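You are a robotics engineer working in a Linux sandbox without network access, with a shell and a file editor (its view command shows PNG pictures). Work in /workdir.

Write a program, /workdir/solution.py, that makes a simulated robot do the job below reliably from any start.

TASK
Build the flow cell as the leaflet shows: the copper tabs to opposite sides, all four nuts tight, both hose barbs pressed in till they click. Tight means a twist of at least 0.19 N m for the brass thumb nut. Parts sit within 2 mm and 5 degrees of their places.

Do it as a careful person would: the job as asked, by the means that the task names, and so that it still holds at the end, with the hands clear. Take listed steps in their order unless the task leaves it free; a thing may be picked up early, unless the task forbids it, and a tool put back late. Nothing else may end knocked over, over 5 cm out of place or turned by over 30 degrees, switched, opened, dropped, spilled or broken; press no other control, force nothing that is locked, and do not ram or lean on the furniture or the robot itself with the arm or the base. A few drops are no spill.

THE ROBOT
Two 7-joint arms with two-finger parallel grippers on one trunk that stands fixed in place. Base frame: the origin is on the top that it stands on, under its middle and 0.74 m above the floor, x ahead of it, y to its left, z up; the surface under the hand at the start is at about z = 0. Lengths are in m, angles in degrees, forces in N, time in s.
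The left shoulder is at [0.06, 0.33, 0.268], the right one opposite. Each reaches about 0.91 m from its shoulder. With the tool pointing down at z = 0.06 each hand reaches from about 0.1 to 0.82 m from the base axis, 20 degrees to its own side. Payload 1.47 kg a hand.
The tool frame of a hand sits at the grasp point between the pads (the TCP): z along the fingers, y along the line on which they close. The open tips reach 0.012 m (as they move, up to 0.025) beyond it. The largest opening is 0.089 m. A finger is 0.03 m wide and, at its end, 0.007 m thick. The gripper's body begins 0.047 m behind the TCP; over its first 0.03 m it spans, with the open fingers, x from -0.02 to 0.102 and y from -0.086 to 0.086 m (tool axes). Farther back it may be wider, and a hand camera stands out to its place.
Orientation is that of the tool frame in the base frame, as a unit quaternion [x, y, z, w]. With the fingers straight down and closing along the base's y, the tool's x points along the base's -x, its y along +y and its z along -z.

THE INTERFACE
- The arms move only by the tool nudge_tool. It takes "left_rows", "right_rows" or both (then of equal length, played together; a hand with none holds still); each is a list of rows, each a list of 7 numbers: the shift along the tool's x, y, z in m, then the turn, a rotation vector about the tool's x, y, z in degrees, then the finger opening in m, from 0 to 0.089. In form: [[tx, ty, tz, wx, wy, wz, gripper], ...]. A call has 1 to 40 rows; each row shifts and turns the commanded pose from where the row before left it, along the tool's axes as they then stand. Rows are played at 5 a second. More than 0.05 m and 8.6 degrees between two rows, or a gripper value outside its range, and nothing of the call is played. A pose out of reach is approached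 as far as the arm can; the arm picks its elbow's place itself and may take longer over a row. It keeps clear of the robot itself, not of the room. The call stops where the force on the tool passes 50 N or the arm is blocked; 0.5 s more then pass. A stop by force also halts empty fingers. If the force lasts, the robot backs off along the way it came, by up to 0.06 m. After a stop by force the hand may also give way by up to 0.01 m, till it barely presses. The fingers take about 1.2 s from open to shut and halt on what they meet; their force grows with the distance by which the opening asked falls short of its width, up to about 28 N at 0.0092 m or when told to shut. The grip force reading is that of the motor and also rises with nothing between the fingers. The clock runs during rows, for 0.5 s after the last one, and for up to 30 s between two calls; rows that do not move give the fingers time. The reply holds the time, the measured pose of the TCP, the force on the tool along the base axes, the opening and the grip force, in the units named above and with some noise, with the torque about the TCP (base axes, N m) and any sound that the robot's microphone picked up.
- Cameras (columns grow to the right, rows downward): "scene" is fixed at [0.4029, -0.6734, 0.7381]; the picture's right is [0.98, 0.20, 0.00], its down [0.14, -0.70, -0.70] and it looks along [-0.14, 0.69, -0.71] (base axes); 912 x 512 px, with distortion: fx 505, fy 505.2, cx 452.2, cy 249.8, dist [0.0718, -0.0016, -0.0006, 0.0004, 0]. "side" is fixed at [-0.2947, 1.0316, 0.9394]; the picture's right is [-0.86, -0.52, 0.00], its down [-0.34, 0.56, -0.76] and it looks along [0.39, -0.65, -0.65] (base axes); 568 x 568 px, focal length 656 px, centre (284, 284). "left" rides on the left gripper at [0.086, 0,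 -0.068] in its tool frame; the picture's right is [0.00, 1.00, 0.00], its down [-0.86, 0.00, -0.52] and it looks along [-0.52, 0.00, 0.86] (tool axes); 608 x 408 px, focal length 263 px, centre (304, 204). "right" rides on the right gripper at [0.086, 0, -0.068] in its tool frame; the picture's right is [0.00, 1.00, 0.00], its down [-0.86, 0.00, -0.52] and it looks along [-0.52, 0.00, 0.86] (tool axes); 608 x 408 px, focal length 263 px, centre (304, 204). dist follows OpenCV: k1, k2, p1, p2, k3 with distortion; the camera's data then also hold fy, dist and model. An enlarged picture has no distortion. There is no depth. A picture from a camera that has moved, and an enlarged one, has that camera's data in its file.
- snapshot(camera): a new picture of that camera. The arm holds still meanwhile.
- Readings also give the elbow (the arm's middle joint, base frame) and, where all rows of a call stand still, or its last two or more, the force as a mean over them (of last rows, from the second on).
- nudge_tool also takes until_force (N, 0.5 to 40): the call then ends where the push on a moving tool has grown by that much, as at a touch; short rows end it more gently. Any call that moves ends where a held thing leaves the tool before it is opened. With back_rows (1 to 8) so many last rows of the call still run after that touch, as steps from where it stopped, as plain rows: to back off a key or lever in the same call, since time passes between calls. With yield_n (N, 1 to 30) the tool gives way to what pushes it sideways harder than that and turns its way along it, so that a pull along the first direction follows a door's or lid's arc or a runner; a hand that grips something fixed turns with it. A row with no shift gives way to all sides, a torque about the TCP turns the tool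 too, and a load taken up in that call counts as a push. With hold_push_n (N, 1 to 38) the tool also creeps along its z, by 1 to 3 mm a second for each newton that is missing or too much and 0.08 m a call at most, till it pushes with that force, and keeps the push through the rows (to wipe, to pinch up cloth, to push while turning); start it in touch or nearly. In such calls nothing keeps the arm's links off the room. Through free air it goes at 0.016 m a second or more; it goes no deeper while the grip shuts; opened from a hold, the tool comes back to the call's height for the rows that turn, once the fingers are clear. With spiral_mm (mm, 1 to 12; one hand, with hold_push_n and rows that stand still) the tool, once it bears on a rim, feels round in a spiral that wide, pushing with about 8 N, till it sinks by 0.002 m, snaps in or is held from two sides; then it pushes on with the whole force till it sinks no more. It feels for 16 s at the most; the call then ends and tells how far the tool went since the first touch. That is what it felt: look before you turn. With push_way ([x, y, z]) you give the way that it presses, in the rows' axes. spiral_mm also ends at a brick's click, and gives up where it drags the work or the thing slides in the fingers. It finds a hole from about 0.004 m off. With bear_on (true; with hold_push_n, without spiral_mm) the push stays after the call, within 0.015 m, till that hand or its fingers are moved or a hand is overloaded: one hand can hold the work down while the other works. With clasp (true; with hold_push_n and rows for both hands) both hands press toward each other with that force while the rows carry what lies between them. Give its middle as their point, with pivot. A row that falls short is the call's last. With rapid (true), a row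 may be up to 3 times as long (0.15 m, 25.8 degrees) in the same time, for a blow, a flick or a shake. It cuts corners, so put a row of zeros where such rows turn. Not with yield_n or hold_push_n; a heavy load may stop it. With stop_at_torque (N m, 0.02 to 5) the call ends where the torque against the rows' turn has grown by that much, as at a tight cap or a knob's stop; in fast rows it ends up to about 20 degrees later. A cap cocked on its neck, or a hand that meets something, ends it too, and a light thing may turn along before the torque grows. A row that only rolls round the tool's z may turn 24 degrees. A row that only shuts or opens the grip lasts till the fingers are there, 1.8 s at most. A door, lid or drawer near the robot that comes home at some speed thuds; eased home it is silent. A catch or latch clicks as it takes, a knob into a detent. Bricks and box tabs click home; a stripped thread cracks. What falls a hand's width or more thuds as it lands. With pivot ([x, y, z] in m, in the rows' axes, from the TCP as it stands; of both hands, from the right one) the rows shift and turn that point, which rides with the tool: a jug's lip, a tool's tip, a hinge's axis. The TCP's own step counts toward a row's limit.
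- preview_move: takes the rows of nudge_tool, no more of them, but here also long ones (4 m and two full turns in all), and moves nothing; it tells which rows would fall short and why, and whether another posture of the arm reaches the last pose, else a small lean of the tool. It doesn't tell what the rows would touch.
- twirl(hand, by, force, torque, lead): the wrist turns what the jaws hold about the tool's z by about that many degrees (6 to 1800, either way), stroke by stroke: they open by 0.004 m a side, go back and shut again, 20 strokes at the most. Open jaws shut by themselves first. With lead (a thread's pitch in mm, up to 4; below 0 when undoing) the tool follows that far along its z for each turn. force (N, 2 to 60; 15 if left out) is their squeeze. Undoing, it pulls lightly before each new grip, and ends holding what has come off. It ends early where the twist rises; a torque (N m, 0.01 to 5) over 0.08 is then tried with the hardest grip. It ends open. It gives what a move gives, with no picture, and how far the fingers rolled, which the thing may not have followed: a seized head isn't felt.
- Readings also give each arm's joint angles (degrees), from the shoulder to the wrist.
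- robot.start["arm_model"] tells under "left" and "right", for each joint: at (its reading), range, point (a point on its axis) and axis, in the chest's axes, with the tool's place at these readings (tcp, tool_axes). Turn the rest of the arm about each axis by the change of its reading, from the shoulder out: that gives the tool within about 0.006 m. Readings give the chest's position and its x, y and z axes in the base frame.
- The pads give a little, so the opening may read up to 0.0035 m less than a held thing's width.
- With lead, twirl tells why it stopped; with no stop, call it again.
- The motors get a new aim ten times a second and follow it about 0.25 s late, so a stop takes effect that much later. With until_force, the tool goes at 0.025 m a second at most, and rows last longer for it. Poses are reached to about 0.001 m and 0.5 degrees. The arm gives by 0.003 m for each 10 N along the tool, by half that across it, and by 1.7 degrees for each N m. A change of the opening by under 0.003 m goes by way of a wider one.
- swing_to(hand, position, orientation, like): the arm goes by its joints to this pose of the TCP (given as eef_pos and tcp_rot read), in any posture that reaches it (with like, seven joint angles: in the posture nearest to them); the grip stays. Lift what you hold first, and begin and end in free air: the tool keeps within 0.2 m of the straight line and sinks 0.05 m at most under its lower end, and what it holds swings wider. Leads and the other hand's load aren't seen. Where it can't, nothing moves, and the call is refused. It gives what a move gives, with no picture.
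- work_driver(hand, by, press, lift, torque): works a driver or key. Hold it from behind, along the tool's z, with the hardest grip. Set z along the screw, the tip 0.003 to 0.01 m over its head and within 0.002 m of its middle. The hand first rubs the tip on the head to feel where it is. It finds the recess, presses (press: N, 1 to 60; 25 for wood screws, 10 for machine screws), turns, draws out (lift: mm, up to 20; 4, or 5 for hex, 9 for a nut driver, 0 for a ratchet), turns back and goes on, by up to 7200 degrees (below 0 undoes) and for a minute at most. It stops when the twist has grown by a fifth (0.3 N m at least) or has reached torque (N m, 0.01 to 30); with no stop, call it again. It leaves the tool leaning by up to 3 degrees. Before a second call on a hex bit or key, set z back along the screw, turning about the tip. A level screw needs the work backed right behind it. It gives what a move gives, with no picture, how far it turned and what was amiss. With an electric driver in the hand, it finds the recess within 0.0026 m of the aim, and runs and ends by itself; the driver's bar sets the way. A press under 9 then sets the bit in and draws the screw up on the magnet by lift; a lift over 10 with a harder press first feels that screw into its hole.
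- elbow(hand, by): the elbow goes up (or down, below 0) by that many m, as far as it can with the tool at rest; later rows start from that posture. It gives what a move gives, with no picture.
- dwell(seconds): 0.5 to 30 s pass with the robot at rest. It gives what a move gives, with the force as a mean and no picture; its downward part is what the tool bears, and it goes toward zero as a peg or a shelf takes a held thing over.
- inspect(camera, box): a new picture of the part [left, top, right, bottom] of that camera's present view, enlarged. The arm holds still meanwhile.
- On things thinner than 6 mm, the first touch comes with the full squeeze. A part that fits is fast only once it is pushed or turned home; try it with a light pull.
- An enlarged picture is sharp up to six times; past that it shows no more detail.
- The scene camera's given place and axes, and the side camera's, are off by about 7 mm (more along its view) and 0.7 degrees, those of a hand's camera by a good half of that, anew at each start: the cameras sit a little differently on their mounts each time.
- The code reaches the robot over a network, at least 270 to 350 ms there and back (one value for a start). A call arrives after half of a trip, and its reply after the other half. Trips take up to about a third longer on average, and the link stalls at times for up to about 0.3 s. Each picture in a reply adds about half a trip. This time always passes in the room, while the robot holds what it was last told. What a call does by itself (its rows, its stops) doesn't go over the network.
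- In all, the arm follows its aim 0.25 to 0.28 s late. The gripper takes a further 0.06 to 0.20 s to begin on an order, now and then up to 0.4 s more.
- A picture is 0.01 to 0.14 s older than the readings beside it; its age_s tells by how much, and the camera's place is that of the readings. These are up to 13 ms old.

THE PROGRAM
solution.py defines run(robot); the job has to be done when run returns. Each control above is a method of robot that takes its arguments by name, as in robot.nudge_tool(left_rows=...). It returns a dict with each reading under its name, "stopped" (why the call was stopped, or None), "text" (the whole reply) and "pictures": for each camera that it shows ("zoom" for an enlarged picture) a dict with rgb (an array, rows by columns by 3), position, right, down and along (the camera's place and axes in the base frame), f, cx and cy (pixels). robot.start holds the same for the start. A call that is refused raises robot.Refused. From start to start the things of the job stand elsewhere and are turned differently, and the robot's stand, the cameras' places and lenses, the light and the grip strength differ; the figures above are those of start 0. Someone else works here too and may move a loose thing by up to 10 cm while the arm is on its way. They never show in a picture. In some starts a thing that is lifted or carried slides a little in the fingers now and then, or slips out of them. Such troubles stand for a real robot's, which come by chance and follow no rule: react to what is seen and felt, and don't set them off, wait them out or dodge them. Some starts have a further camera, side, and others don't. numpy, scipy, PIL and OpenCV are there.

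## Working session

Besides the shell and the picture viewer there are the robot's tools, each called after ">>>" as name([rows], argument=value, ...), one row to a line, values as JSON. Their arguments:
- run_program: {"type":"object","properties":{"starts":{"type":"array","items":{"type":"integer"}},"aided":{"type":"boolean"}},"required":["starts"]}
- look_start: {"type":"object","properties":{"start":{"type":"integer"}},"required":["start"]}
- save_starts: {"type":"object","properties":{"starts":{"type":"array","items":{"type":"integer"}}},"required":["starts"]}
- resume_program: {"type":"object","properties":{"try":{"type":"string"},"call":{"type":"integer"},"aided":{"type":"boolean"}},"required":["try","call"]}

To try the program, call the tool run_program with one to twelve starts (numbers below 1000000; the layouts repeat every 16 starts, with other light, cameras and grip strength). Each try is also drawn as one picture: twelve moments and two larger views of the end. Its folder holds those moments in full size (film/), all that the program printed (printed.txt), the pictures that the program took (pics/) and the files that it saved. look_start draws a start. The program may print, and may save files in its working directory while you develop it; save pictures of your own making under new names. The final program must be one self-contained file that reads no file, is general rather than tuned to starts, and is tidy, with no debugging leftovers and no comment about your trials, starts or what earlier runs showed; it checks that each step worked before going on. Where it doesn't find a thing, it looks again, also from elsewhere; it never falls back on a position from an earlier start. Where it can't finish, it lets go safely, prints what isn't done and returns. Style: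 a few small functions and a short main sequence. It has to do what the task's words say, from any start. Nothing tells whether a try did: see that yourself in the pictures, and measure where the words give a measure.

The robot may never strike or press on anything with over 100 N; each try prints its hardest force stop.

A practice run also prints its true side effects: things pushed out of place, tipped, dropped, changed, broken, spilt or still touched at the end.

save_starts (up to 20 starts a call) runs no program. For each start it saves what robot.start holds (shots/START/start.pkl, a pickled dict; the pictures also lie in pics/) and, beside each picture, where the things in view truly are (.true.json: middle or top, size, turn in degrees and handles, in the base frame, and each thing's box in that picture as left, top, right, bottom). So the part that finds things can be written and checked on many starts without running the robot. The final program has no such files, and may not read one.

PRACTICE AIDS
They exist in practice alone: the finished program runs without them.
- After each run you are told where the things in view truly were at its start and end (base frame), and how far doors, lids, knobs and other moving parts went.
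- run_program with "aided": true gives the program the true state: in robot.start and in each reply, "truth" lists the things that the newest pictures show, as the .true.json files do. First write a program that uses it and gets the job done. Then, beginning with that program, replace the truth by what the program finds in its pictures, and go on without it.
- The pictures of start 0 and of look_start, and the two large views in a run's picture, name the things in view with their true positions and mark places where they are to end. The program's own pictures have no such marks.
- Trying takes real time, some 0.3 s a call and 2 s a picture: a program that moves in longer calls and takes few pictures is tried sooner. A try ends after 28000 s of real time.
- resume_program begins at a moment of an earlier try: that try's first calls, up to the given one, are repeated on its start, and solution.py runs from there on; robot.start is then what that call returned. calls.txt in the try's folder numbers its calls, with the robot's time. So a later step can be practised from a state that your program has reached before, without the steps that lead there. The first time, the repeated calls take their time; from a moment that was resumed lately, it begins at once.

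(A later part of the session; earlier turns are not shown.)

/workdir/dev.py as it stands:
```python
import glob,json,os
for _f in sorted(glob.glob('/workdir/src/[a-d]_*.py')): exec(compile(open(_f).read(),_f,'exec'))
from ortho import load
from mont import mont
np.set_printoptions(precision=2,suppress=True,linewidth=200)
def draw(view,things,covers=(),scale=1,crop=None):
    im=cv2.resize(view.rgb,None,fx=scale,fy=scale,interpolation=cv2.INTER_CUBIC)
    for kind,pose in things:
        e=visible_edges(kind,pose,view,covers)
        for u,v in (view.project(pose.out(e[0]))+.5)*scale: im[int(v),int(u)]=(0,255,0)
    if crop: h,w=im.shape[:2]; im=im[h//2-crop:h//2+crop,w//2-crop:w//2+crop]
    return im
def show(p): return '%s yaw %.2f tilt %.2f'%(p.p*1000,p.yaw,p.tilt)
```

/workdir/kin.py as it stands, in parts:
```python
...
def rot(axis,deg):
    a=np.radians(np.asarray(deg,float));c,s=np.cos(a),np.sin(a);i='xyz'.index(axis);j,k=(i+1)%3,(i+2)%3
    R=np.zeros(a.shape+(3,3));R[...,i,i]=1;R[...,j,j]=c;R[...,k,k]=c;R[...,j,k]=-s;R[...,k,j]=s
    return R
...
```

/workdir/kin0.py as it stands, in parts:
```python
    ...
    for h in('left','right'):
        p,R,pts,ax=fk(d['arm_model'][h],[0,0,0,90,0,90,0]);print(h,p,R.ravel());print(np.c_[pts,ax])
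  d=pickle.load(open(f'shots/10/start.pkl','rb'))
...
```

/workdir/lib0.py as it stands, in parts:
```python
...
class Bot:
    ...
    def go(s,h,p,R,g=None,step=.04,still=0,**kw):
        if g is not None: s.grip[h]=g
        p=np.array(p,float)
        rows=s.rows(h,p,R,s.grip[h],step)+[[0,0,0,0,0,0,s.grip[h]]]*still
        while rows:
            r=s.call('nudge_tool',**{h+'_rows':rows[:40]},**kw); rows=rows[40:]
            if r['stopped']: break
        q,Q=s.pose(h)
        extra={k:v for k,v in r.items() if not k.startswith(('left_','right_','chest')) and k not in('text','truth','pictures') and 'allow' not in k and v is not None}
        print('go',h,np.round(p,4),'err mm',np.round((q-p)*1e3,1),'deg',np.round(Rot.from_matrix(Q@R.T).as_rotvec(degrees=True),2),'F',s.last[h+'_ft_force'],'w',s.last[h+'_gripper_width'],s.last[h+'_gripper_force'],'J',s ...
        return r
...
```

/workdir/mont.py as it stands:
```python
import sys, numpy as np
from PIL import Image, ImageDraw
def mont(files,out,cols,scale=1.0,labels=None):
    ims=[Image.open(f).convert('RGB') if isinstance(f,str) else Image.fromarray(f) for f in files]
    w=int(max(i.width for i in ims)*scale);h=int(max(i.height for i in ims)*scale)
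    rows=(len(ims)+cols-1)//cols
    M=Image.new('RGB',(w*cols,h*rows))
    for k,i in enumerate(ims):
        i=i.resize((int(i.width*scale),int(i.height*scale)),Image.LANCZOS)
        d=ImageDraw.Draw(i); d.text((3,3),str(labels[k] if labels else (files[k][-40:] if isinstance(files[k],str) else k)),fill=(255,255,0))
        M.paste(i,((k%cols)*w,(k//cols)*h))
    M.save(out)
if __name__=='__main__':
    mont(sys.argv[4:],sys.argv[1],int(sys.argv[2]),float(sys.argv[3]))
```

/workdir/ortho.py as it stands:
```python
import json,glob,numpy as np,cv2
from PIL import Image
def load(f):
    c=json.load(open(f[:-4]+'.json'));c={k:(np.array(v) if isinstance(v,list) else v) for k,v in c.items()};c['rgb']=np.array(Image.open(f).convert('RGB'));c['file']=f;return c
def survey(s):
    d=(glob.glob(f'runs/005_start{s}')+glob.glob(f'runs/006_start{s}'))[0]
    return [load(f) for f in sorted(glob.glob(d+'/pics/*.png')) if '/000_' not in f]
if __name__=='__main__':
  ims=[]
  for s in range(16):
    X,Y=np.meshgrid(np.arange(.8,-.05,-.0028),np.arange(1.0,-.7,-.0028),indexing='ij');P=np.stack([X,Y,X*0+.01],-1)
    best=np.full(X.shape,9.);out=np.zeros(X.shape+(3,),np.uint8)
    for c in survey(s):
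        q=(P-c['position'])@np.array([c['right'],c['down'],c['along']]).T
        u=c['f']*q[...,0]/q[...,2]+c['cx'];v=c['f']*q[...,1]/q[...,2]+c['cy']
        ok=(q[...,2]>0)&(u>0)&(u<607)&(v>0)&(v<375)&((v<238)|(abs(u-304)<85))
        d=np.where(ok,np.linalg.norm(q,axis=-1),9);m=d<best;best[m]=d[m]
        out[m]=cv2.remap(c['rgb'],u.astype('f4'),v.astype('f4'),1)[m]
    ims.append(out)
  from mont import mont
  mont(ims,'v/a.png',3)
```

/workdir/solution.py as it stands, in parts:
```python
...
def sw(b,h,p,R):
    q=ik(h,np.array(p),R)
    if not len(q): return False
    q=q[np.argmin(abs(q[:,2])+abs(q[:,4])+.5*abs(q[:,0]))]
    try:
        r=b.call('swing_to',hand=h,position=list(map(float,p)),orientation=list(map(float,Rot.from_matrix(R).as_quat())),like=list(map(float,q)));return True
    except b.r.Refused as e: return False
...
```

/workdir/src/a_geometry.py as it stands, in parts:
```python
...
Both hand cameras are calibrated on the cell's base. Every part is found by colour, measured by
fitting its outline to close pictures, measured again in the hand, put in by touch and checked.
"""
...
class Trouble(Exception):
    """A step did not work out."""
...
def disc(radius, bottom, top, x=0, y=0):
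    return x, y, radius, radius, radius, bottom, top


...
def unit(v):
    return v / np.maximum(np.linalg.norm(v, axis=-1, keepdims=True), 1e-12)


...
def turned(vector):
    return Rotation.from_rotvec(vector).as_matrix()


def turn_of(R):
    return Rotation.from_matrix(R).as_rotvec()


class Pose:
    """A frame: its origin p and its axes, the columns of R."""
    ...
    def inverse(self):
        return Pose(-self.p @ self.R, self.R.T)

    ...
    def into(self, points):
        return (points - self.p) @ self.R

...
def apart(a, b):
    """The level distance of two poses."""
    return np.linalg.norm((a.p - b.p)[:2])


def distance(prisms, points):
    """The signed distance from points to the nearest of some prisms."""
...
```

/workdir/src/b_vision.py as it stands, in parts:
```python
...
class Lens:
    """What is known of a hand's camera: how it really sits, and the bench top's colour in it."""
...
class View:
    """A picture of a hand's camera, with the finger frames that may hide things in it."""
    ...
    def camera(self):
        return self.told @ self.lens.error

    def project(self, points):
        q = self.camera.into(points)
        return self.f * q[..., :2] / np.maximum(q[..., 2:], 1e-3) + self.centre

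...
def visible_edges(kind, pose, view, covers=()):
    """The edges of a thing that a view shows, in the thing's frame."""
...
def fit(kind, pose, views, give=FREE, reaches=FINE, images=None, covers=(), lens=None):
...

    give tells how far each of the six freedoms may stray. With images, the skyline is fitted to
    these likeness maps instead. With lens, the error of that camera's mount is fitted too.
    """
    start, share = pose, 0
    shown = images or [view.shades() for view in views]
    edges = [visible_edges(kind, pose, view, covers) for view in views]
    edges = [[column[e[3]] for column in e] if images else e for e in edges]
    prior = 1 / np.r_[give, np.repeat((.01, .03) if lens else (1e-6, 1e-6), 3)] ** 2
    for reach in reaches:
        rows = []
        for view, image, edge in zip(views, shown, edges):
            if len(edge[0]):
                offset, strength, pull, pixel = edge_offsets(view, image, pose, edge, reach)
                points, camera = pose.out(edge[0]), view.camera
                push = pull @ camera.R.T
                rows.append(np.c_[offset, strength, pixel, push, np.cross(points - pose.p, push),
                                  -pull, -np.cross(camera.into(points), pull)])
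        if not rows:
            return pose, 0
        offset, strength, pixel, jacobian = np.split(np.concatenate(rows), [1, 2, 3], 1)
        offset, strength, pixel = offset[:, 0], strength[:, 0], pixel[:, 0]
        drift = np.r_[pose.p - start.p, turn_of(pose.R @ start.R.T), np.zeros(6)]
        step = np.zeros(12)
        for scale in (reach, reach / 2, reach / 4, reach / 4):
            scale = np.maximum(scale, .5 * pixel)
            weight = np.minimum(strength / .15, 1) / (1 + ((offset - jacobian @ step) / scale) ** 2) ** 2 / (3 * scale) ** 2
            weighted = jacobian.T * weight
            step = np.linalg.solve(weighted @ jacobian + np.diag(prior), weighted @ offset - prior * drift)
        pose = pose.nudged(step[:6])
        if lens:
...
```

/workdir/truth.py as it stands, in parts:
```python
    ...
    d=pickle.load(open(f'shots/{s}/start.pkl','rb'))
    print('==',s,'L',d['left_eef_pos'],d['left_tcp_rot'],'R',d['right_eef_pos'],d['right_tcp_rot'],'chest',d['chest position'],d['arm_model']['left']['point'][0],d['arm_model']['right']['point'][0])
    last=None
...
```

```bash
cd /workdir && cat > src/c_arm.py <<'E'
# ---------------------------------------------------------------- arms

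UPPER_ARM, FOREARM, WRIST = np.array([(.0525, 0, .293), (.3425, 0, .0775), (.076, 0, -.247)])
OPEN = .089


def down(yaw, lean=0):
    """The tool pointing down, its camera looking toward yaw, leaning about the line on which it closes."""
    return rot('z', yaw) @ np.diag([-1., 1, -1]) @ rot('y', lean)


def wrap(degrees):
    return (degrees + 180) % 360 - 180


def tip(width):
    """How far the finger tips reach beyond the TCP."""
    return np.sqrt(.055 ** 2 - (width / 2 - .009) ** 2) - .03


def fingers(width):
    """The fingers as prisms in the tool frame."""
    half, end = 500 * width, 1000 * tip(width)
    parts = ((3.5, 3.5, end - 10, end), (5.5, 5.5, end - 26, end - 10), (12, 14, -47, end - 26))
    return mm(*[(0, side * (half + y), 15, b, 0, low, high) for side in (1, -1) for y, b, low, high in parts])


def gripper(width):
    """The fingers, the gripper's body, the camera and the wrist."""
    return np.r_[fingers(width), mm((0, 0, 20, 86, 0, -80, -47), (85, 0, 17, 47, 0, -100, -50),
                                    (30, 0, 68, 45, 20, -140, -72), disc(45, -290, -140))]


def inverse_kinematics(pose):
    """The postures of a right arm with its shoulder at the origin that reach a pose, and their elbows."""
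    roll = np.tile(np.arange(-174, 175, 3.), 2)
    side = np.repeat([1, -1], len(roll) // 2)
    hand = pose.R @ np.diag([1., -1, -1]) @ rot('z', roll)
    wrist, axis = pose.p - hand @ WRIST, hand[:, :, 1]
    a, b = np.linalg.norm(UPPER_ARM), np.linalg.norm(FOREARM)
    with np.errstate(invalid='ignore'):
        bend = np.arccos((np.sum(wrist ** 2, 1) - a * a - b * b) / (2 * a * b))
        bend = 90 + np.degrees(bend - np.arctan2(*UPPER_ARM[::-2]) + np.arctan2(*FOREARM[::-2]))
        span = rot('y', 90 - bend) @ UPPER_ARM + FOREARM
        flat = wrist - axis * np.sum(wrist * axis, 1)[:, None]
        cosine = span[:, :1] / np.linalg.norm(flat, axis=1)[:, None]
        along = unit(flat) * cosine + np.cross(axis, unit(flat)) * side[:, None] * np.sqrt(1 - cosine ** 2)
        up = (wrist - along * span[:, :1]) / span[:, 2:]
        fore = np.stack([along, np.cross(up, along), up], -1)
        upper, M = fore @ rot('y', 90 - bend), fore.transpose(0, 2, 1) @ hand
        angles = np.degrees([np.arctan2(upper[:, 1, 2], upper[:, 0, 2]), np.arccos(np.clip(upper[:, 2, 2], -1, 1)),
                             np.arctan2(upper[:, 2, 1], -upper[:, 2, 0]), np.radians(bend),
                             np.arctan2(M[:, 2, 1], M[:, 1, 1]), np.arctan2(M[:, 0, 2], M[:, 0, 0]) + np.pi / 2,
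                             np.radians(roll)]).T
        angles = np.r_[angles, angles * [1, -1, 1, 1, 1, 1, 1] + [180, 0, 180, 0, 0, 0, 0]]
        return wrap(angles), np.tile(upper @ UPPER_ARM, (2, 1))


class Hand:
    """One arm with its gripper and its camera."""

    def __init__(self, robot, name):
        self.robot, self.name, self.lens = robot, name, Lens()
        model, self.picture = robot.start['arm_model'][name], robot.start['pictures'][name]
        self.shoulder = np.add(robot.start['chest position'], model['point'][0])
        self.limits = np.array(model['range']).T
        self.side = 1 if name == 'left' else -1
        self.read(robot.start)
        self.grip = min(self.width, OPEN)
        self.mount = self.pose.inverse() @ View(self.picture, self.lens).told

    def read(self, reply):
        own = {key.split('_', 1)[1]: value for key, value in reply.items() if key.startswith(self.name + '_')}
        self.pose = Pose(own['eef_pos'], Rotation.from_quat(own['tcp_rot']).as_matrix())
        self.joints, self.elbow = np.array(own['joint angles']), np.array(own['elbow'])
        self.width, self.force = own['gripper_width'], np.array(own['ft_force'])

    def call(self, control, **arguments):
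        try:
            reply = getattr(self.robot, control)(**arguments)
        except self.robot.Refused as refusal:
            raise Trouble(f'{control} was refused: {refusal}')
        self.read(reply)
        return reply

    def postures(self, pose):
        """The postures that reach a pose, the easiest first, and how awkward they are."""
        angles, elbows = inverse_kinematics(pose + -self.shoulder)
        angles[:, ::2] *= -self.side
        with np.errstate(invalid='ignore'):
            margins = np.minimum(angles - self.limits[0], self.limits[1] - angles)
            fine = (margins.min(1) > 3) & (angles[:, 3] < 160) & (elbows[:, 2] > -.02)
        angles, margins, elbows = angles[fine], margins[fine], elbows[fine]
        cost = np.sum(np.maximum(1 - margins / 25, 0) ** 2, 1) * 3 + (.3 - elbows[:, 2]) * 3
        cost += np.abs(angles[:, 4]) / 90 + np.abs(angles[:, 2]) / 200
        return angles[np.argsort(cost)], np.sort(cost)

    def strain(self, *poses):
        """How awkward the hardest of some poses is."""
        return max(min(self.postures(pose)[1], default=np.inf) for pose in poses)

    def rows(self, path, step=.05, turn=8.5):
        rows, at = [], self.pose
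        for goal in path:
            shift, angle = goal.p - at.p, turn_of(at.R.T @ goal.R)
            count = int(max(np.linalg.norm(shift) / step, np.degrees(np.linalg.norm(angle)) / turn) + 1)
            for _ in range(count):
                rows.append([*(shift @ at.R / count).tolist(), *np.degrees(angle / count).tolist(), self.grip])
                at = Pose(at.p + shift / count, at.R @ turned(angle / count))
        return rows

    def can(self, *path):
        """If the arm gets along a path from where it stands."""
        text = self.robot.preview_move(**{self.name + '_rows': self.rows(path, 1, 170)})['text']
        note('preview', text[:400]) if 'every row is in reach' not in text else None  #D
        return 'every row is in reach' in text

    def move(self, *path, step=.045, **options):
        """Goes straight from pose to pose; tells why it stopped, if it did."""
        rows = self.rows(path, step)
        for first in range(0, len(rows), 40):
            reply = self.call('nudge_tool', **{self.name + '_rows': rows[first:first + 40]}, **options)
            if reply['stopped']:
                return reply['stopped']

    def hold_still(self, count, **options):
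        return self.call('nudge_tool', **{self.name + '_rows': [[0] * 6 + [self.grip]] * count}, **options)

    def set_grip(self, opening):
        self.grip = float(np.clip(opening, 0, OPEN))
        self.hold_still(2)

    def swing(self, pose, posture):
        self.call('swing_to', hand=self.name, position=pose.p.tolist(), like=posture.tolist(),
                  orientation=Rotation.from_matrix(pose.R).as_quat().tolist())

    def bearing(self, pose):
        return np.degrees(np.arctan2(*(pose.p - self.shoulder)[1::-1]))

    def route(self, goal, height):
        """A way to goal at some height: round the arm's column, the wrist turning the way that it has room."""
        start = self.pose
        ends = [Pose([*pose.p[:2], max(pose.p[2], height)], pose.R) for pose in (start, goal)]
        sweep = self.bearing(goal) - self.bearing(start)
        spin = wrap(goal.yaw - start.yaw) + np.array([0, 360, -360])
        spin = spin[np.argmin(np.abs(self.joints[6] + self.side * (spin - sweep)))]
        lean = turn_of(start.R.T @ rot('z', -spin) @ goal.R)
        least = min(.27, *[np.linalg.norm((end.p - self.shoulder)[:2]) for end in ends])
        path = []
        for s in np.linspace(0, 1, 2 + int(apart(start, goal) / .09 + abs(spin) / 34)):
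            p = ends[0].p * (1 - s) + ends[1].p * s
            out = (p - self.shoulder) * [1, 1, 0]
            p += unit(out) * max(least - np.linalg.norm(out), 0)
            path.append(Pose(p, rot('z', spin * s) @ start.R @ turned(lean * s)))
        return path + [goal]

    def aim(self, target, yaw, slant, reach):
        """The tool pose whose camera sees target toward yaw, slant degrees from straight down."""
        R = down(yaw, np.degrees(np.arccos(self.mount.R[2, 2])) - slant)
        return Pose(target - R @ self.mount.out(reach * Z), R)

    def look(self, points=None):
        """Takes a picture, enlarged round some points if they are given."""
        if points is None:
            picture = self.robot.snapshot(camera=self.name)['pictures'][self.name]
        else:
            frame = View(self.picture, self.lens)
            frame.told = self.pose @ self.mount
            uv, size = frame.project(points), np.array(frame.rgb.shape[1::-1])
            half = size / 2 * np.clip(np.max((np.ptp(uv, axis=0) + 30) / size), 1 / 5, 1)
            middle = np.clip((uv.min(0) + uv.max(0)) / 2, half, size - half)
            box = np.r_[middle - half, middle + half].tolist()
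            picture = self.robot.inspect(camera=self.name, box=box)['pictures']['zoom']
        return View(picture, self.lens, [(self.pose, fingers(self.width))])
E
cat > dbg.py <<'E'
import time as _time, pickle as _pickle, base64 as _b64
np.set_printoptions(precision=1,suppress=True,linewidth=220)
_S={'n':0,'t':0,'k':0}
def _f(x):
    if isinstance(x,Pose): return '(%.1f %.1f %.1f y%.1f t%.1f)'%(*(x.p*1e3),x.yaw,x.tilt)
    if isinstance(x,(float,np.floating)): return '%.3f'%x
    if isinstance(x,(list,tuple)): return '['+' '.join(map(_f,x))+']'
    return str(x)
def note(*a):
    with open('log.txt','a') as f: f.write('%d %.0fs '%(_S['n'],_S['t'])+' '.join(map(_f,a))+'\n')
def sketch(tag,view,things,covers=()):
    im=view.rgb.copy()
    for kind,pose in things:
        for u,v in view.project(pose.out(visible_edges(kind,pose,view,covers)[0]))+.5: im[int(v),int(u)]=(0,255,0)
    _S['k']+=1;cv2.imwrite('k%03d_%d_%s.jpg'%(_S['k'],_S['n'],tag.replace(' ','')),im[...,::-1])
def keep(name,state):
    _pickle.dump(state,open('state_%d_%s.pkl'%(_S['n'],name),'wb'))
class Logged:
    def __init__(s,r): s._r=r;s.start=r.start;s.Refused=r.Refused
    def __getattr__(s,name):
        def call(**kw):
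            _S['n']+=1
            try: r=getattr(s._r,name)(**kw)
            except s._r.Refused as e: note('  REFUSED',name,str(e)[:300]);raise
            _S['t']=r.get('time',_S['t'])
            if name in('snapshot','inspect','preview_move'): return r
            h=kw.get('hand') or ('left' if 'left_rows' in kw else 'right')
            opts={k:v for k,v in kw.items() if k not in('left_rows','right_rows','hand','position','orientation','like')}
            extra={k:v for k,v in r.items() if not k.startswith(('left_','right_','chest')) and k not in('text','truth','pictures','time') and 'allow' not in k and v is not None}
            note('   ',h[0],name[:5],len(kw.get(h+'_rows',())),opts or '',Pose(r[h+'_eef_pos'],Rotation.from_quat(r[h+'_tcp_rot']).as_matrix()),'F',np.array(r[h+'_ft_force']),'w%.1f/%.0f'%(r[h+'_gripper_width']*1e3,r[h+'_gripper_force']),'J',np.round(r[h+'_joint angles']).astype(int).tolist() if name=='swing_to' or len(kw.get(h+'_rows',()))>4 else '',extra or '',r['text'][-500:] if name=='twirl' and 0 else '')
            return r
        return call
E
python3 - <<'E'
exec(open('/workdir/dev.py').read())
import pickle
class R: start=pickle.load(open('/workdir/shots/0/start.pkl','rb'))
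for n in('left','right'):
    h=Hand(R,n);q,c=h.postures(h.pose);print(h.joints,q[:2],c[:2],show(h.mount))
    for y in(0,60,120,180,-60): print(y,h.postures(Pose(h.shoulder*[1,1,0]+[.4,0,.1],down(y)))[0][:1])
    print(h.aim(np.array([.3,0,0]),0,45,.2).p,(h.aim(np.array([.3,0,0]),0,45,.2)@h.mount).R[:,2])
E
```

```text
[-60.8 -14.8  38.4 112.6   9.3  79.2 154.9] [[-67.56 -16.38  43.83 112.52  11.45  79.65 153.  ]
 [-56.16 -13.98  34.49 112.66   8.01  79.04 156.  ]] [0.41 0.45] [ 87.   -0.3 -67.4] yaw 89.97 tilt 31.12
0 [[  88.42  -25.84  -88.    139.65  -36.24   47.46 -153.  ]]
60 [[   0.     -1.2    -0.    141.7    -0.     39.49 -120.  ]]
120 [[  0.    -1.2   -0.   141.7   -0.    39.49 -60.  ]]
180 [[  0.    -1.2   -0.   141.7   -0.    39.49  -0.  ]]
-60 [[ -0.    -1.2    0.   141.7    0.    39.49 120.  ]]
[0.26 0.   0.1 ] [ 0.71 -0.   -0.71]
[  33.9   11.2    8.2   86.5   -1.6   82.4 -137.8] [[  35.38   11.18    6.57   86.46   -1.28   82.43 -138.  ]
 [  54.65   11.49  -15.54   86.45    3.08   82.49 -141.  ]] [0.12 0.18] [ 86.8   0.  -68.5] yaw 90.00 tilt 31.12
0 [[-88.42 -25.84  88.   139.65  36.24  47.46 153.  ]]
60 [[ -0.    -1.2    0.   141.7    0.    39.49 120.  ]]
120 [[ -0.    -1.2    0.   141.7    0.    39.49  60.  ]]
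180 [[ -0.    -1.2    0.   141.7    0.    39.49   0.  ]]
-60 [[   0.     -1.2    -0.    141.7    -0.     39.49 -120.  ]]
[0.26 0.   0.1 ] [ 0.71 -0.   -0.71]
```

```bash
cd /workdir && python3 - <<'E'
s=open('src/c_arm.py').read()
s=s.replace("for s in np.linspace(0, 1, 2 + int(apart(start, goal) / .09 + abs(spin) / 34)):","for s in np.linspace(0, 1, 2 + int(max(apart(start, goal) / .04, np.hypot(spin, np.degrees(np.linalg.norm(lean))) / 8))):")
s=s.replace('''    def aim(self''','''    def tucked(self, pose):
        """A pose drawn up and in toward the arm's column, where the arm has room to swing."""
        out = (pose.p - self.shoulder) * [1, 1, 0]
        return Pose(self.shoulder + unit(out) * np.clip(np.linalg.norm(out), .23, .34) - .02 * Z, pose.R)

    def aim(self''')
open('src/c_arm.py','w').write(s)
E
cat > src/d_task.py <<'E'
# ---------------------------------------------------------------- the bench

GRIPS = {'collector': (.052, -.002), 'graphite': (.052, .004), 'gasket': (.052, -.002),
         'membrane': (.052, -.0015), 'insulator': (.052, -.001), 'end plate': (.034, .0135),
         'washer': (.016, .001), 'nut': (.0256, .0065), 'barb': (.014, .011)}
COLUMN = mm(disc(62, -300, 70))
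PLAY = .01


class Thing:
    def __init__(self, kind, pose):
        self.kind, self.pose = kind, pose

    @property
    def middle(self):
        return self.pose.out(SOLIDS[self.kind][:, 6].max() / 2 * Z)

    def cloud(self):
        return self.pose.out(cloud(self.kind))


@lru_cache(None)
def cloud(kind):
    """Points all over a shape."""
    points = []
    for prism in SOLIDS[kind]:
        outline, centre = rim(tuple(prism))[0][::2], prism[:2] @ [X, Y]
        points += [outline + height * Z for height in np.arange(prism[6], prism[5] - 1e-6, -.012)]
        points += [centre + (outline - centre) * s + prism[6] * Z for s in np.arange(0, 1, .007 / prism[3])]
    return np.concatenate(points)


def grasp(kind, spin, lean, slide=0):
    """The tool's pose in the frame of a part that it holds."""
    width, height = GRIPS[kind]
    R = down(spin, lean)
    pad = np.array([-.01 * np.sign(np.round(R[2, 0], 3)), 0, tip(width)])
    return Pose([slide, 0, height + .005 * abs(R[2, 0])] - R @ pad, R)


def backed(pose, by):
    return pose @ Pose(-by * Z)


def clearance(pose, prisms, points):
    """How far some prisms that ride on the tool stay from points."""
    near = points[np.linalg.norm((points - pose.p)[:, :2], axis=1) < .2]
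    return distance(prisms, pose.into(near)).min(initial=.1)


class Bench:
    """The hands, and all that is known of the things round them."""

    def __init__(self, robot):
        self.hands = [Hand(robot, 'left'), Hand(robot, 'right')]
        self.loose, self.built, self.base, self.tall = [], [], None, np.zeros((0, 3))
        self.bases, self.busy = {}, None

    def obstacles(self, but=None):
        things = [thing for thing in (self.base, *self.built, *self.loose) if thing and thing is not but]
        return np.concatenate([self.tall, *[thing.cloud() for thing in things]])

    def park(self, hand):
        bearing = 65 * hand.side
        self.travel(hand, Pose(hand.shoulder + rot('z', bearing) @ [.32, 0, .08], down(bearing + 180)), alone=False)

    def travel(self, hand, goal, *then, load=None, alone=True):
        """Takes a hand through free air to goal, in a posture from which it can go on to further poses."""
        if alone and self.busy is not hand:
            self.park(self.hands[hand is self.hands[0]])
            self.busy = hand
        points, girth = self.obstacles(load), 80 if load and load.kind not in ROUND else 50
        body = np.r_[gripper(hand.width)[6:], mm(disc(girth, -47, 42 if load else 26))]
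        postures = hand.postures((goal, *then)[-1])[0]
        twisted = abs(hand.joints[4]) > 100 > abs(postures[0][4]) if len(postures) else False
        for posture in [None][twisted:] + list(postures[:40:13]):
            if posture is not None:
                self.shift(hand, hand.route(hand.tucked(hand.pose), 0)[1:] if False else [hand.pose + .05 * Z, hand.tucked(hand.pose)])
                hand.swing(hand.tucked(goal), posture)
            for height in (0, .1, .13, .17, .22, .28, .34):
                route = hand.route(goal, height)
                gaps = [clearance(pose, body, points) for pose in route[:-1]]
                if min(gaps) > .01 or len(route) < 5:
                    break
            if hand.can(route[0], *route[-2:0:-4][::-1], goal, *then):
                return self.shift(hand, route)
        raise Trouble(f'the {hand.name} hand finds no way')

    def shift(self, hand, path):
        stopped = hand.move(*path)
        if stopped:
            raise Trouble(f'the {hand.name} hand was stopped: {stopped}')

    def free(self, hand, pose, width, points, gap):
        """If the gripper has room at a pose."""
        shape = gripper(width)
        corners = pose.out([(x + i * a, y + j * b, top) for x, y, a, b, _, _, top in shape[6:] for i in (1, -1) for j in (1, -1)])
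        column = hand.shoulder + np.arange(-.26, .05, .02)[:, None] * Z
        return (corners[:, 2].min() > .02 and clearance(pose, shape, column) > .068
                and clearance(pose, shape, points) > gap)

    def viewpoints(self, hand, target, slant, reach):
        """The tool poses from which a hand can look at target, the handiest first."""
        points, found = self.obstacles(), []
        for yaw in range(0, 360, 30):
            pose = hand.aim(target, yaw, slant, reach)
            strain = hand.strain(pose)
            if strain < 3 and self.free(hand, pose, OPEN, points, .02):
                found.append((strain + abs(wrap(pose.yaw - hand.pose.yaw)) / 200, pose))
        return [pose for _, pose in sorted(found, key=lambda item: item[0])]

    def calibrate(self, hand):
        """Looks at the base from several sides: tells where it is, and how the hand's camera sits."""
        views, chosen = [], []
        poses = self.viewpoints(hand, self.base.pose.p + .035 * Z, 36, .23)
        while poses and len(chosen) < 4:
            chosen.append(poses[0])
            poses = [pose for pose in poses if abs(wrap(pose.yaw - chosen[-1].yaw)) > 50]
        hand.grip = OPEN
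        for pose in sorted(chosen, key=lambda pose: wrap(pose.yaw - hand.bearing(pose))):
            self.travel(hand, pose)
            views.append(hand.look(self.base.cloud()))
        pose = self.base.pose
        for reaches in ((.01, .008, .006, .005, .004), (.004, .003, .003, .002), FINE, FINE):
            pose, share = fit('base', pose, views, FLAT, reaches, lens=hand.lens)
        note('calibrated', hand.name, pose, share, hand.lens.error.p * 1e3, np.degrees(turn_of(hand.lens.error.R)) * 10)  #D
        for view in views: sketch('base', view, [('base', pose)])  #D
        if share < .6:
            raise Trouble('the base is not made out')
        self.base.pose = self.bases[hand.name] = pose
E
cat > exp1.py <<'E'
def feel(hand,goal,step,force=4):
    return hand.move(goal,step=step,until_force=force)
def pick(b,hand,thing,spin):
    kind=thing.kind;width=GRIPS[kind][0]
    hand.grip=width+PLAY
    g=grasp(kind,spin,0)
    vp=b.viewpoints(hand,thing.middle,42,.2)
    gy=(thing.pose@g).yaw
    vp=[p for p in vp if abs(wrap(p.yaw-gy))>40]
    b.travel(hand,min(vp,key=lambda p:abs(wrap(p.yaw-gy))))
    hand.look()
    views=[hand.look(thing.cloud())]
    b.travel(hand,backed(thing.pose@g,.075),thing.pose@g)
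    views.append(hand.look(thing.cloud()))
    pose,sh=fit(kind,thing.pose,views,FLAT,(.004,.003,.003,.002))
    pose,sh=fit(kind,pose,views)
    note('measured',kind,pose,sh)
    for v in views: sketch(kind,v,[(kind,pose)])
    if pose.tilt<4: pose=Pose(pose.p,rot('z',pose.yaw))
    thing.pose=pose;at=pose@g
    hand.move(backed(at,.022))
    st=feel(hand,backed(at,.004),.004); st=st or feel(hand,at,.001)
    note('at',at,st)
    hand.set_grip(0)
    held=hand.pose.inverse()@pose
    hand.move(hand.pose+.012*Z,step=.005)
    hand.move(hand.pose+.04*Z)
    return held
def inhand(hand,kind,held):
    v=hand.look((hand.pose@held).out(cloud(kind)))
    pose,sh=fit(kind,hand.pose@held,[v],FREE/10)
    sketch('held'+kind,v,[(kind,pose)])
    new=hand.pose.inverse()@pose
    note('in hand',kind,held,'->',new,np.degrees(turn_of(new.R@held.R.T)),sh)
    return new
def put(b,hand,thing,held,seat,entry):
    kind=thing.kind
    base=b.bases[hand.name]
    seat=base@seat
    over=Pose([*seat.p[:2],entry+.006],seat.R)
    b.travel(hand,over@held.inverse()+(.11-entry)*Z,seat@held.inverse(),load=thing)
    hand.move(over@held.inverse())
    held2=inhand(hand,kind,held)
    hand.move((over+-.003*Z)@held.inverse())
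    hand.move((over+-.003*Z)@held.inverse())
    st=feel(hand,(over+-.011*Z)@held.inverse(),.001)
    note('entry',hand.pose@held,st)
    if st: inhand(hand,kind,held);raise Trouble('blocked')
    if entry-seat.p[2]>.012: st=feel(hand,(seat+.005*Z)@held.inverse(),.004,6)
    st=st or feel(hand,(seat+-.002*Z)@held.inverse(),.001,3)
    note('seated',hand.pose@held,'want',seat,st)
    hand.set_grip(GRIPS[kind][0]+.008)
    hand.move(hand.pose+.01*Z,step=.005)
    hand.move(Pose([*hand.pose.p[:2],max(.135,hand.pose.p[2]+.06)],hand.pose.R))
    v=hand.look(seat.out(cloud(kind)))
    pose,sh=fit(kind,seat,[v],FREE/10,covers=[(base,SOLIDS['base'][2:])])
    sketch('put'+kind,v,[(kind,pose)],[(base,SOLIDS['base'][2:])])
    note('placed',base.inverse()@pose,sh)
    b.loose.remove(thing);thing.pose=seat;b.built.append(thing)
def T(k,x,y,z,yaw): return Thing(k,Pose([x,y,z],rot('z',yaw)))
def run(robot):
    robot=Logged(robot)
    b=Bench(robot);L,R=b.hands
    b.base=T('base',.309,.080,0,90)
    P=[T('collector',.443,.4215,.014,-2),T('graphite',.34,.547,0,158),T('gasket',.438,.251,.014,-2),T('membrane',.179,.512,.014,13),T('gasket',.237,.264,.014,13),T('graphite',.595,.442,0,-164),T('collector',.441,.336,.014,-2),T('insulator',.198,.429,.014,13),T('end plate',.155,-.167,0,130)]
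    b.loose=list(P)
    b.calibrate(L)
    z=.018
    for i,t in enumerate(P[:4]):
        spin=min((0,180),key=lambda s:L.strain(t.pose@grasp(t.kind,s,0)))
        held=pick(b,L,t,spin)
        put(b,L,t,held,Pose([0,0,z],rot('z',180*(i==6))),.069)
        z+=SOLIDS[t.kind][0,6]
    print('done')
E
cat > build.py <<'E'
import sys,glob,re
parts=[open(f).read().rstrip('\n')+'\n' for f in sorted(glob.glob('/workdir/src/[a-z]_*.py'))]
s='\n\n'.join(parts)
if sys.argv[1:]==['final']:
    s=''.join(l for l in s.splitlines(True) if not l.rstrip().endswith('#D'))
else:
    s+='\n\n'+open('/workdir/dbg.py').read()
    for f in sys.argv[1:]: s+='\n'+open(f).read()
compile(s,'solution.py','exec')
open('/workdir/solution.py','w').write(s)
E
python3 build.py exp1.py
```

```text
(no output)
```

>>> run_program(starts=[0])

```text
start 0: the program crashed; ended at 0 s after 0 calls; force stops 0; side effects: none; picture: runs/008_start0/film.png
truly, at the start (base frame, m): current collector middle [0.458, 0.421, 0.016], turned -2.0 degrees; graphite plate middle [0.34, 0.547, 0.006], turned 158.0 degrees; gasket middle [0.438, 0.251, 0.015], turned -2.0 degrees; membrane frame middle [0.179, 0.512, 0.016], turned 13.0 degrees; gasket middle [0.237, 0.264, 0.015], turned 13.0 degrees; graphite plate middle [0.595, 0.442, 0.006], turned -164.0 degrees; current collector middle [0.456, 0.336, 0.016], turned -2.0 degrees; insulator plate middle [0.198, 0.429, 0.017], turned 13.0 degrees; end plate middle [0.155, -0.167, 0.013], turned 130.0 degrees; spring washer middle [0.467, 0.172, 0.004], turned -32.0 degrees; spring washer middle [0.488, 0.011, 0.004], turned -104.0 degrees; spring washer middle [0.493, -0.073, 0.004], turned -111.0 degrees; spring washer middle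 [0.25, -0.038, 0.004], turned -32.0 degrees; brass thumb nut middle [0.413, 0.136, 0.007], turned 14.0 degrees; brass thumb nut middle [0.354, 0.204, 0.007], turned -172.0 degrees; brass thumb nut middle [0.423, 0.084, 0.007], turned 14.0 degrees
truly, at the end (base frame, m): current collector middle [0.458, 0.421, 0.016], turned -2.0 degrees; graphite plate middle [0.34, 0.547, 0.006], turned 158.0 degrees; gasket middle [0.438, 0.251, 0.015], turned -2.0 degrees; membrane frame middle [0.179, 0.512, 0.016], turned 13.0 degrees; gasket middle [0.237, 0.264, 0.015], turned 13.0 degrees; graphite plate middle [0.595, 0.442, 0.006], turned -164.0 degrees; current collector middle [0.456, 0.336, 0.016], turned -2.0 degrees; insulator plate middle [0.198, 0.429, 0.017], turned 13.0 degrees; end plate middle [0.155, -0.167, 0.013], turned 130.0 degrees; spring washer middle [0.467, 0.172, 0.004], turned -32.0 degrees; spring washer middle [0.488, 0.011, 0.004], turned -104.0 degrees; spring washer middle [0.493, -0.073, 0.004], turned -111.0 degrees; spring washer middle [0.25, -0.038, 0.004], turned -32.0 degrees; brass thumb nut middle [0.413, 0.136, 0.007], turned 14.0 degrees; brass thumb nut middle [0.354, 0.204, 0.007], turned -172.0 degrees; brass thumb nut middle [0.423, 0.084, 0.007], turned 14.0 degrees
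Traceback (most recent call last):
  File "solution.py", line 707, in run
    b.calibrate(L)
    ~~~~~~~~~~~^^^
  File "solution.py", line 596, in calibrate
    self.travel(hand, pose)
    ~~~~~~~~~~~^^^^^^^^^^^^
  File "solution.py", line 545, in travel
    self.park(self.hands[hand is self.hands[0]])
    ~~~~~~~~~^^^^^^^^^^^^^^^^^^^^^^^^^^^^^^^^^^^
  File "solution.py", line 540, in park
    self.travel(hand, Pose(hand.shoulder + rot('z', bearing) @ [.32, 0, .08], down(bearing + 180)), alone=False)
    ~~~~~~~~~~~^^^^^^^^^^^^^^^^^^^^^^^^^^^^^^^^^^^^^^^^^^^^^^^^^^^^^^^^^^^^^^^^^^^^^^^^^^^^^^^^^^^^^^^^^^^^^^^^^
  File "solution.py", line 551, in travel
    for posture in [None][twisted:] + list(postures[:40:13]):
                   ~~~~~~^^^^^^^^^^
TypeError: slice indices must be integers or None or have an __index__ method
```

```bash
cd /workdir && python3 - <<'E'
s=open('src/d_task.py').read()
s=s.replace("twisted = abs(hand.joints[4]) > 100 > abs(postures[0][4]) if len(postures) else False","twisted = len(postures) > 0 and bool(abs(hand.joints[4]) > 100 > abs(postures[0][4]))")
s=s.replace("hand.route(hand.tucked(hand.pose), 0)[1:] if False else ","")
open('src/d_task.py','w').write(s)
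E
python3 build.py exp1.py
cat > mock.py <<'E'
# kinematic stand-in for smoke tests: no physics, grey pictures
import pickle,numpy as np,sys
from scipy.spatial.transform import Rotation as Rot
class Mock:
    class Refused(Exception): pass
    def __init__(s,n):
        s.start=pickle.load(open(f'/workdir/shots/{n}/start.pkl','rb'));s.r={k:v for k,v in s.start.items() if k not in('pictures','arm_model')}
    def nudge_tool(s,left_rows=None,right_rows=None,**kw):
        for h,rows in(('left',left_rows),('right',right_rows)):
            if not rows: continue
            assert len(rows)<=40
            p=np.array(s.r[h+'_eef_pos']);R=Rot.from_quat(s.r[h+'_tcp_rot'])
            for r in rows:
                assert np.linalg.norm(r[:3])<=.05 and np.linalg.norm(r[3:6])<=8.6 and 0<=r[6]<=.089,r
                p=p+R.apply(r[:3]);R=R*Rot.from_rotvec(r[3:6],degrees=True)
            s.r[h+'_eef_pos']=list(p);s.r[h+'_tcp_rot']=list(R.as_quat());s.r[h+'_gripper_width']=r[6]
        return dict(s.r)
    def preview_move(s,**kw): return dict(text='every row is in reach')
    def swing_to(s,hand,position,orientation,like):
        s.r[hand+'_eef_pos']=position;s.r[hand+'_tcp_rot']=orientation;s.r[hand+'_joint angles']=like;return dict(s.r)
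    def snapshot(s,camera): return dict(pictures={camera:s.start['pictures'][camera]})
    def inspect(s,camera,box): return dict(pictures={'zoom':s.start['pictures'][camera]})
    def twirl(s,**kw): return dict(s.r)
    def dwell(s,**kw): return dict(s.r)
E
mkdir -p /tmp/m && cd /tmp/m && rm -f log.txt && time python3 -c "
import sys;sys.path.insert(0,'/workdir')
from mock import Mock
s=open('/workdir/solution.py').read().replace('if share < .6','if 0')
exec(s);run(Mock(0))"; head -30 log.txt
```

```text
done
2 0s     r nudge 33  (195.4 -620.1 348.0 y-65.0 t0.0) F [0.1 0.  0.6] w88.8/0 J [34 11 8 86 -2 82 -138]  
4 0s     l nudge 40  (296.2 137.2 186.4 y-125.2 t4.1) F [-0.4  1.4 -0.2] w89.0/0 J [-61 -15 38 113 9 79 155]  
5 0s     l nudge 8  (266.2 80.4 161.3 y-180.0 t4.9) F [-0.4  1.4 -0.2] w89.0/0 J [-61 -15 38 113 9 79 155]  
8 0s     l nudge 40  (287.2 43.2 161.3 y-120.0 t4.9) F [-0.4  1.4 -0.2] w89.0/0 J [-61 -15 38 113 9 79 155]  
11 0s     l nudge 40  (330.0 42.7 161.3 y-60.0 t4.9) F [-0.4  1.4 -0.2] w89.0/0 J [-61 -15 38 113 9 79 155]  
14 0s     l nudge 29  (309.4 122.8 161.3 y90.0 t4.9) F [-0.4  1.4 -0.2] w89.0/0 J [-61 -15 38 113 9 79 155]  
15 0s calibrated left (317.5 91.8 0.0 y89.4 t0.0) 0.773 [ -0.4 -14.3  21.5] [-20.   -5.2  -0.7]
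17 0s     l nudge 21  (460.5 390.4 114.4 y-60.0 t10.9) F [-0.4  1.4 -0.2] w62.0/0 J [-61 -15 38 113 9 79 155]  
21 0s     l nudge 40  (443.0 421.5 109.3 y-2.0 t0.0) F [-0.4  1.4 -0.2] w62.0/0 J [-61 -15 38 113 9 79 155]  
22 0s measured collector (444.4 419.0 18.0 y-4.4 t7.8) 0.614
23 0s     l nudge 2  (448.3 423.2 59.9 y-4.4 t7.8) F [-0.4  1.4 -0.2] w62.0/0 J   
24 0s     l nudge 5 {'until_force': 4} (446.6 421.4 42.1 y-4.4 t7.8) F [-0.4  1.4 -0.2] w62.0/0 J [-61 -15 38 113 9 79 155]  
25 0s     l nudge 5 {'until_force': 4} (446.3 421.0 38.1 y-4.4 t7.8) F [-0.4  1.4 -0.2] w62.0/0 J [-61 -15 38 113 9 79 155]  
25 0s at (446.3 421.0 38.1 y-4.4 t7.8) None
26 0s     l nudge 2  (446.3 421.0 38.1 y-4.4 t7.8) F [-0.4  1.4 -0.2] w0.0/0 J   
27 0s     l nudge 3  (446.3 421.0 50.1 y-4.4 t7.8) F [-0.4  1.4 -0.2] w0.0/0 J   
28 0s     l nudge 1  (446.3 421.0 90.1 y-4.4 t7.8) F [-0.4  1.4 -0.2] w0.0/0 J   
30 0s     l nudge 37  (317.5 91.8 136.3 y89.4 t0.0) F [-0.4  1.4 -0.2] w0.0/0 J [-61 -15 38 113 9 79 155]  
31 0s     l nudge 1  (317.5 91.8 95.3 y89.4 t0.0) F [-0.4  1.4 -0.2] w0.0/0 J   
32 0s in hand collector (-0.0 0.0 20.3 y-0.0 t0.0) -> (-0.0 0.0 20.3 y-0.0 t0.0) [ 0.  0. -0.] 0
33 0s     l nudge 1  (317.5 91.8 92.3 y89.4 t0.0) F [-0.4  1.4 -0.2] w0.0/0 J   
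34 0s     l nudge 1  (317.5 91.8 92.3 y89.4 t0.0) F [-0.4  1.4 -0.2] w0.0/0 J   
35 0s     l nudge 9 {'until_force': 4} (317.5 91.8 84.3 y89.4 t0.0) F [-0.4  1.4 -0.2] w0.0/0 J [-61 -15 38 113 9 79 155]  
35 0s entry (317.5 91.8 64.0 y89.4 t0.0) None
36 0s     l nudge 11 {'until_force': 6} (317.5 91.8 43.3 y89.4 t0.0) F [-0.4  1.4 -0.2] w0.0/0 J [-61 -15 38 113 9 79 155]  
37 0s     l nudge 8 {'until_force': 3} (317.5 91.8 36.3 y89.4 t0.0) F [-0.4  1.4 -0.2] w0.0/0 J [-61 -15 38 113 9 79 155]  
37 0s seated (317.5 91.8 16.0 y89.4 t0.0) want (317.5 91.8 18.0 y89.4 t0.0) None
38 0s     l nudge 2  (317.5 91.8 36.3 y89.4 t0.0) F [-0.4  1.4 -0.2] w60.0/0 J   
39 0s     l nudge 3  (317.5 91.8 46.3 y89.4 t0.0) F [-0.4  1.4 -0.2] w60.0/0 J   
40 0s     l nudge 2  (317.5 91.8 135.0 y89.4 t0.0) F [-0.4  1.4 -0.2] w60.0/0 J   
real	0m1.804s
user	0m1.817s
sys	0m0.177s
```

>>> run_program(starts=[0])

```text
start 0: the program crashed; ended at 64 s after 36 calls; force stops 0; side effects: fc collector is still touched; picture: runs/009_start0/film.png
truly, at the start (base frame, m): current collector middle [0.458, 0.421, 0.016], turned -2.0 degrees; graphite plate middle [0.34, 0.547, 0.006], turned 158.0 degrees; gasket middle [0.438, 0.251, 0.015], turned -2.0 degrees; membrane frame middle [0.179, 0.512, 0.016], turned 13.0 degrees; gasket middle [0.237, 0.264, 0.015], turned 13.0 degrees; graphite plate middle [0.595, 0.442, 0.006], turned -164.0 degrees; current collector middle [0.456, 0.336, 0.016], turned -2.0 degrees; insulator plate middle [0.198, 0.429, 0.017], turned 13.0 degrees; end plate middle [0.155, -0.167, 0.013], turned 130.0 degrees; spring washer middle [0.467, 0.172, 0.004], turned -32.0 degrees; spring washer middle [0.488, 0.011, 0.004], turned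 -104.0 degrees; spring washer middle [0.493, -0.073, 0.004], turned -111.0 degrees; spring washer middle [0.25, -0.038, 0.004], turned -32.0 degrees; brass thumb nut middle [0.413, 0.136, 0.007], turned 14.0 degrees; brass thumb nut middle [0.354, 0.204, 0.007], turned -172.0 degrees; brass thumb nut middle [0.423, 0.084, 0.007], turned 14.0 degrees
truly, at the end (base frame, m): current collector middle [0.308, 0.095, 0.071], turned 94.0 degrees; graphite plate middle [0.34, 0.547, 0.006], turned 158.0 degrees; gasket middle [0.438, 0.251, 0.015], turned -2.0 degrees; membrane frame middle [0.179, 0.512, 0.016], turned 13.0 degrees; gasket middle [0.237, 0.264, 0.015], turned 13.0 degrees; graphite plate middle [0.595, 0.442, 0.006], turned -164.0 degrees; current collector middle [0.456, 0.336, 0.016], turned -2.0 degrees; insulator plate middle [0.198, 0.429, 0.017], turned 13.0 degrees; end plate middle [0.155, -0.167, 0.013], turned 130.0 degrees; spring washer middle [0.467, 0.172, 0.004], turned -32.0 degrees; spring washer middle [0.488, 0.011, 0.004], turned -104.0 degrees; spring washer middle [0.493, -0.073, 0.004], turned -111.0 degrees; spring washer middle [0.25, -0.038, 0.004], turned -32.0 degrees; brass thumb nut middle [0.413, 0.136, 0.007], turned 14.0 degrees; brass thumb nut middle [0.354, 0.204, 0.007], turned -172.0 degrees; brass thumb nut middle [0.423, 0.084, 0.007], turned 14.0 degrees
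Traceback (most recent call last):
  File "solution.py", line 712, in run
    put(b,L,t,held,Pose([0,0,z],rot('z',180*(i==6))),.069)
    ~~~^^^^^^^^^^^^^^^^^^^^^^^^^^^^^^^^^^^^^^^^^^^^^^^^^^^
  File "solution.py", line 688, in put
    if st: inhand(hand,kind,held);raise Trouble('blocked')
                                  ^^^^^^^^^^^^^^^^^^^^^^^^
<run_path>.Trouble: blocked
```

```bash
cd /workdir && d=$(ls -d runs/*_start0 | tail -1); cut -c1-230 $d/log.txt
```

```text
2 8s     r nudge 33  (196.0 -621.5 348.2 y-65.0 t0.2) F [ 0.  -0.1 -0.6] w88.8/0 J [-38 -32 -20 125 -10 86 11]  
4 17s     l nudge 40  (296.9 137.5 186.7 y-125.4 t4.1) F [0.1 0.4 0.2] w88.8/0 J [25 -31 16 152 5 59 -89]  
5 19s     l nudge 8  (267.0 81.5 161.3 y179.9 t4.7) F [-0.5  0.6 -0.2] w88.8/0 J [40 -27 12 154 2 49 -130]  
8 23s     l nudge 10  (287.5 42.6 161.5 y-119.8 t5.0) F [-0.1  0.1 -1.2] w88.8/0 J [26 -15 27 142 2 53 -69]  
11 26s     l nudge 10  (330.8 42.6 162.2 y-60.2 t5.0) F [-0.7 -0.3  0.5] w88.8/0 J [18 -7 29 134 2 57 -15]  
14 32s     l nudge 21  (307.3 122.6 160.1 y90.2 t4.9) F [-1.1 -0.2  0.6] w88.8/0 J [0 -32 37 154 28 54 106]  
15 32s calibrated left (309.4 79.6 0.0 y93.3 t0.0) 0.859 [-5.  -0.5  2.6] [ -2.9  17.4 -25.7]
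17 40s     l nudge 21  (461.0 391.0 114.3 y-60.2 t10.6) F [-1.   0.7 -0.5] w61.9/0 J [-6 1 1 135 -13 49 -56]  
21 44s     l nudge 10  (442.7 421.1 108.9 y-2.1 t0.3) F [-0.2  0.2 -0.2] w61.9/0 J [-10 -4 -3 143 -1 41 -15]  
22 44s measured collector (443.5 422.8 12.6 y1.4 t2.0) 0.705
23 46s     l nudge 2  (443.9 421.4 54.8 y1.7 t0.1) F [0.3 0.4 0.4] w61.9/0 J   
24 47s     l nudge 5 {'until_force': 4} (443.8 423.6 36.6 y1.1 t0.0) F [ 0.  -0.4 -0.5] w61.9/0 J [-10 8 -3 145 1 28 -13]  
25 49s     l nudge 4 {'until_force': 4} (442.9 423.4 33.3 y1.1 t0.0) F [-0.3 -0.5  0.5] w61.9/0 J   
25 49s at (443.5 422.8 32.9 y1.4 t0.0) None
26 51s     l nudge 2  (443.1 423.4 33.7 y1.5 t0.1) F [ 0.7 -0.1 -0.2] w52.1/27 J   
27 52s     l nudge 3  (442.8 423.2 45.9 y1.5 t0.1) F [ 0.   0.5 -0.8] w52.1/27 J   
28 53s     l nudge 1  (444.4 422.5 83.9 y1.5 t0.0) F [ 0.2 -0.1 -1.2] w52.1/28 J   
30 58s     l nudge 15  (309.3 78.5 139.6 y93.4 t0.3) F [-0.2 -0.7 -1.4] w52.1/28 J [-6 -23 50 147 23 50 121]  
31 59s     l nudge 1  (307.8 80.5 96.3 y93.4 t0.2) F [-0.2  1.  -0.9] w52.1/28 J   
32 59s in hand collector (0.3 0.6 21.1 y0.1 t0.1) -> (0.7 1.4 19.6 y0.1 t2.0) [ 1.9  0.7 -0. ] 0.538
33 60s     l nudge 1  (308.6 79.0 92.9 y93.5 t0.2) F [ 0.8 -0.7 -1.3] w52.1/28 J   
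34 61s     l nudge 1  (308.4 79.1 92.8 y93.4 t0.2) F [ 0.2  0.6 -1.6] w52.1/28 J   
35 63s     l nudge 8 {'until_force': 4} (309.2 79.7 89.2 y93.4 t0.2) F [-0.1  0.9 -1. ] w52.1/28 J [-10 -14 57 151 18 38 125] {'stopped': "stopped in row 6 (left hand): the force on the tool changed by as much as was asked; the co
35 63s entry (309.8 80.1 68.1 y93.3 t0.0) stopped in row 6 (left hand): the force on the tool changed by as much as was asked; the commanded pose now lies on the row's line, as far along as the tool got
36 63s in hand collector (0.3 0.6 21.1 y0.1 t0.1) -> (0.3 0.8 19.8 y0.3 t2.1) [ 2.  -0.5  0.2] 0.427
```

```bash
cd /workdir && python3 - <<'E'
s=open('src/b_vision.py').read()
s=s.replace("np.repeat((.01, .03) if lens else (1e-6, 1e-6), 3)","np.repeat((.005, .01) if lens else (1e-6, 1e-6), 3)")
s=s.replace("        drift = np.r_[pose.p - start.p, turn_of(pose.R @ start.R.T), np.zeros(6)]","        error = lens.error if lens else Pose()\n        drift = np.r_[pose.p - start.p, turn_of(pose.R @ start.R.T), error.p, turn_of(error.R)]")
open('src/b_vision.py','w').write(s)
s=open('src/d_task.py').read()
a=s.index("    def viewpoints");b=s.index("        pose = self.base.pose\n")
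s=s[:a]+'''    def viewpoints(self, hand, target, slant, reach, aside=0):
        """The tool poses from which a hand can look at target, the handiest first."""
        points, found = self.obstacles(), []
        for yaw in range(0, 360, 30):
            pose = hand.aim(target + rot('z', yaw) @ Y * aside, yaw, slant, reach)
            strain = hand.strain(pose)
            if strain < 3 and self.free(hand, pose, OPEN, points, .02):
                found.append((strain + abs(wrap(pose.yaw - hand.pose.yaw)) / 200, pose))
        return [pose for _, pose in sorted(found, key=lambda item: item[0])]

    def calibrate(self, hand):
        """Looks at the base from several sides: tells where it is, and how the hand's camera sits."""
        views, chosen = [], []
        for slant, reach, aside in ((36, .22, .07), (48, .25, 0), (36, .22, -.07), (26, .2, 0), (40, .21, 0)):
            poses = self.viewpoints(hand, self.base.pose.p + .04 * Z, slant, reach, aside)
            chosen += sorted(poses, key=lambda pose: -min([55] + [abs(wrap(pose.yaw - c.yaw)) for c in chosen]))[:1]
        hand.grip = OPEN
        for pose in sorted(chosen, key=lambda pose: wrap(pose.yaw - hand.bearing(pose))):
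            self.travel(hand, pose)
            views.append(hand.look(self.base.cloud()))
'''+s[b:]
open('src/d_task.py','w').write(s)
E
python3 build.py exp1.py
cat > smoke.sh <<'E'
mkdir -p /tmp/m && cd /tmp/m && rm -f log.txt *.jpg && python3 -c "
import sys;sys.path.insert(0,'/workdir')
from mock import Mock
s=open('/workdir/solution.py').read().replace('if share < .6','if 0')
exec(s);run(Mock(0))"
E
sh smoke.sh
```

```text
done
```

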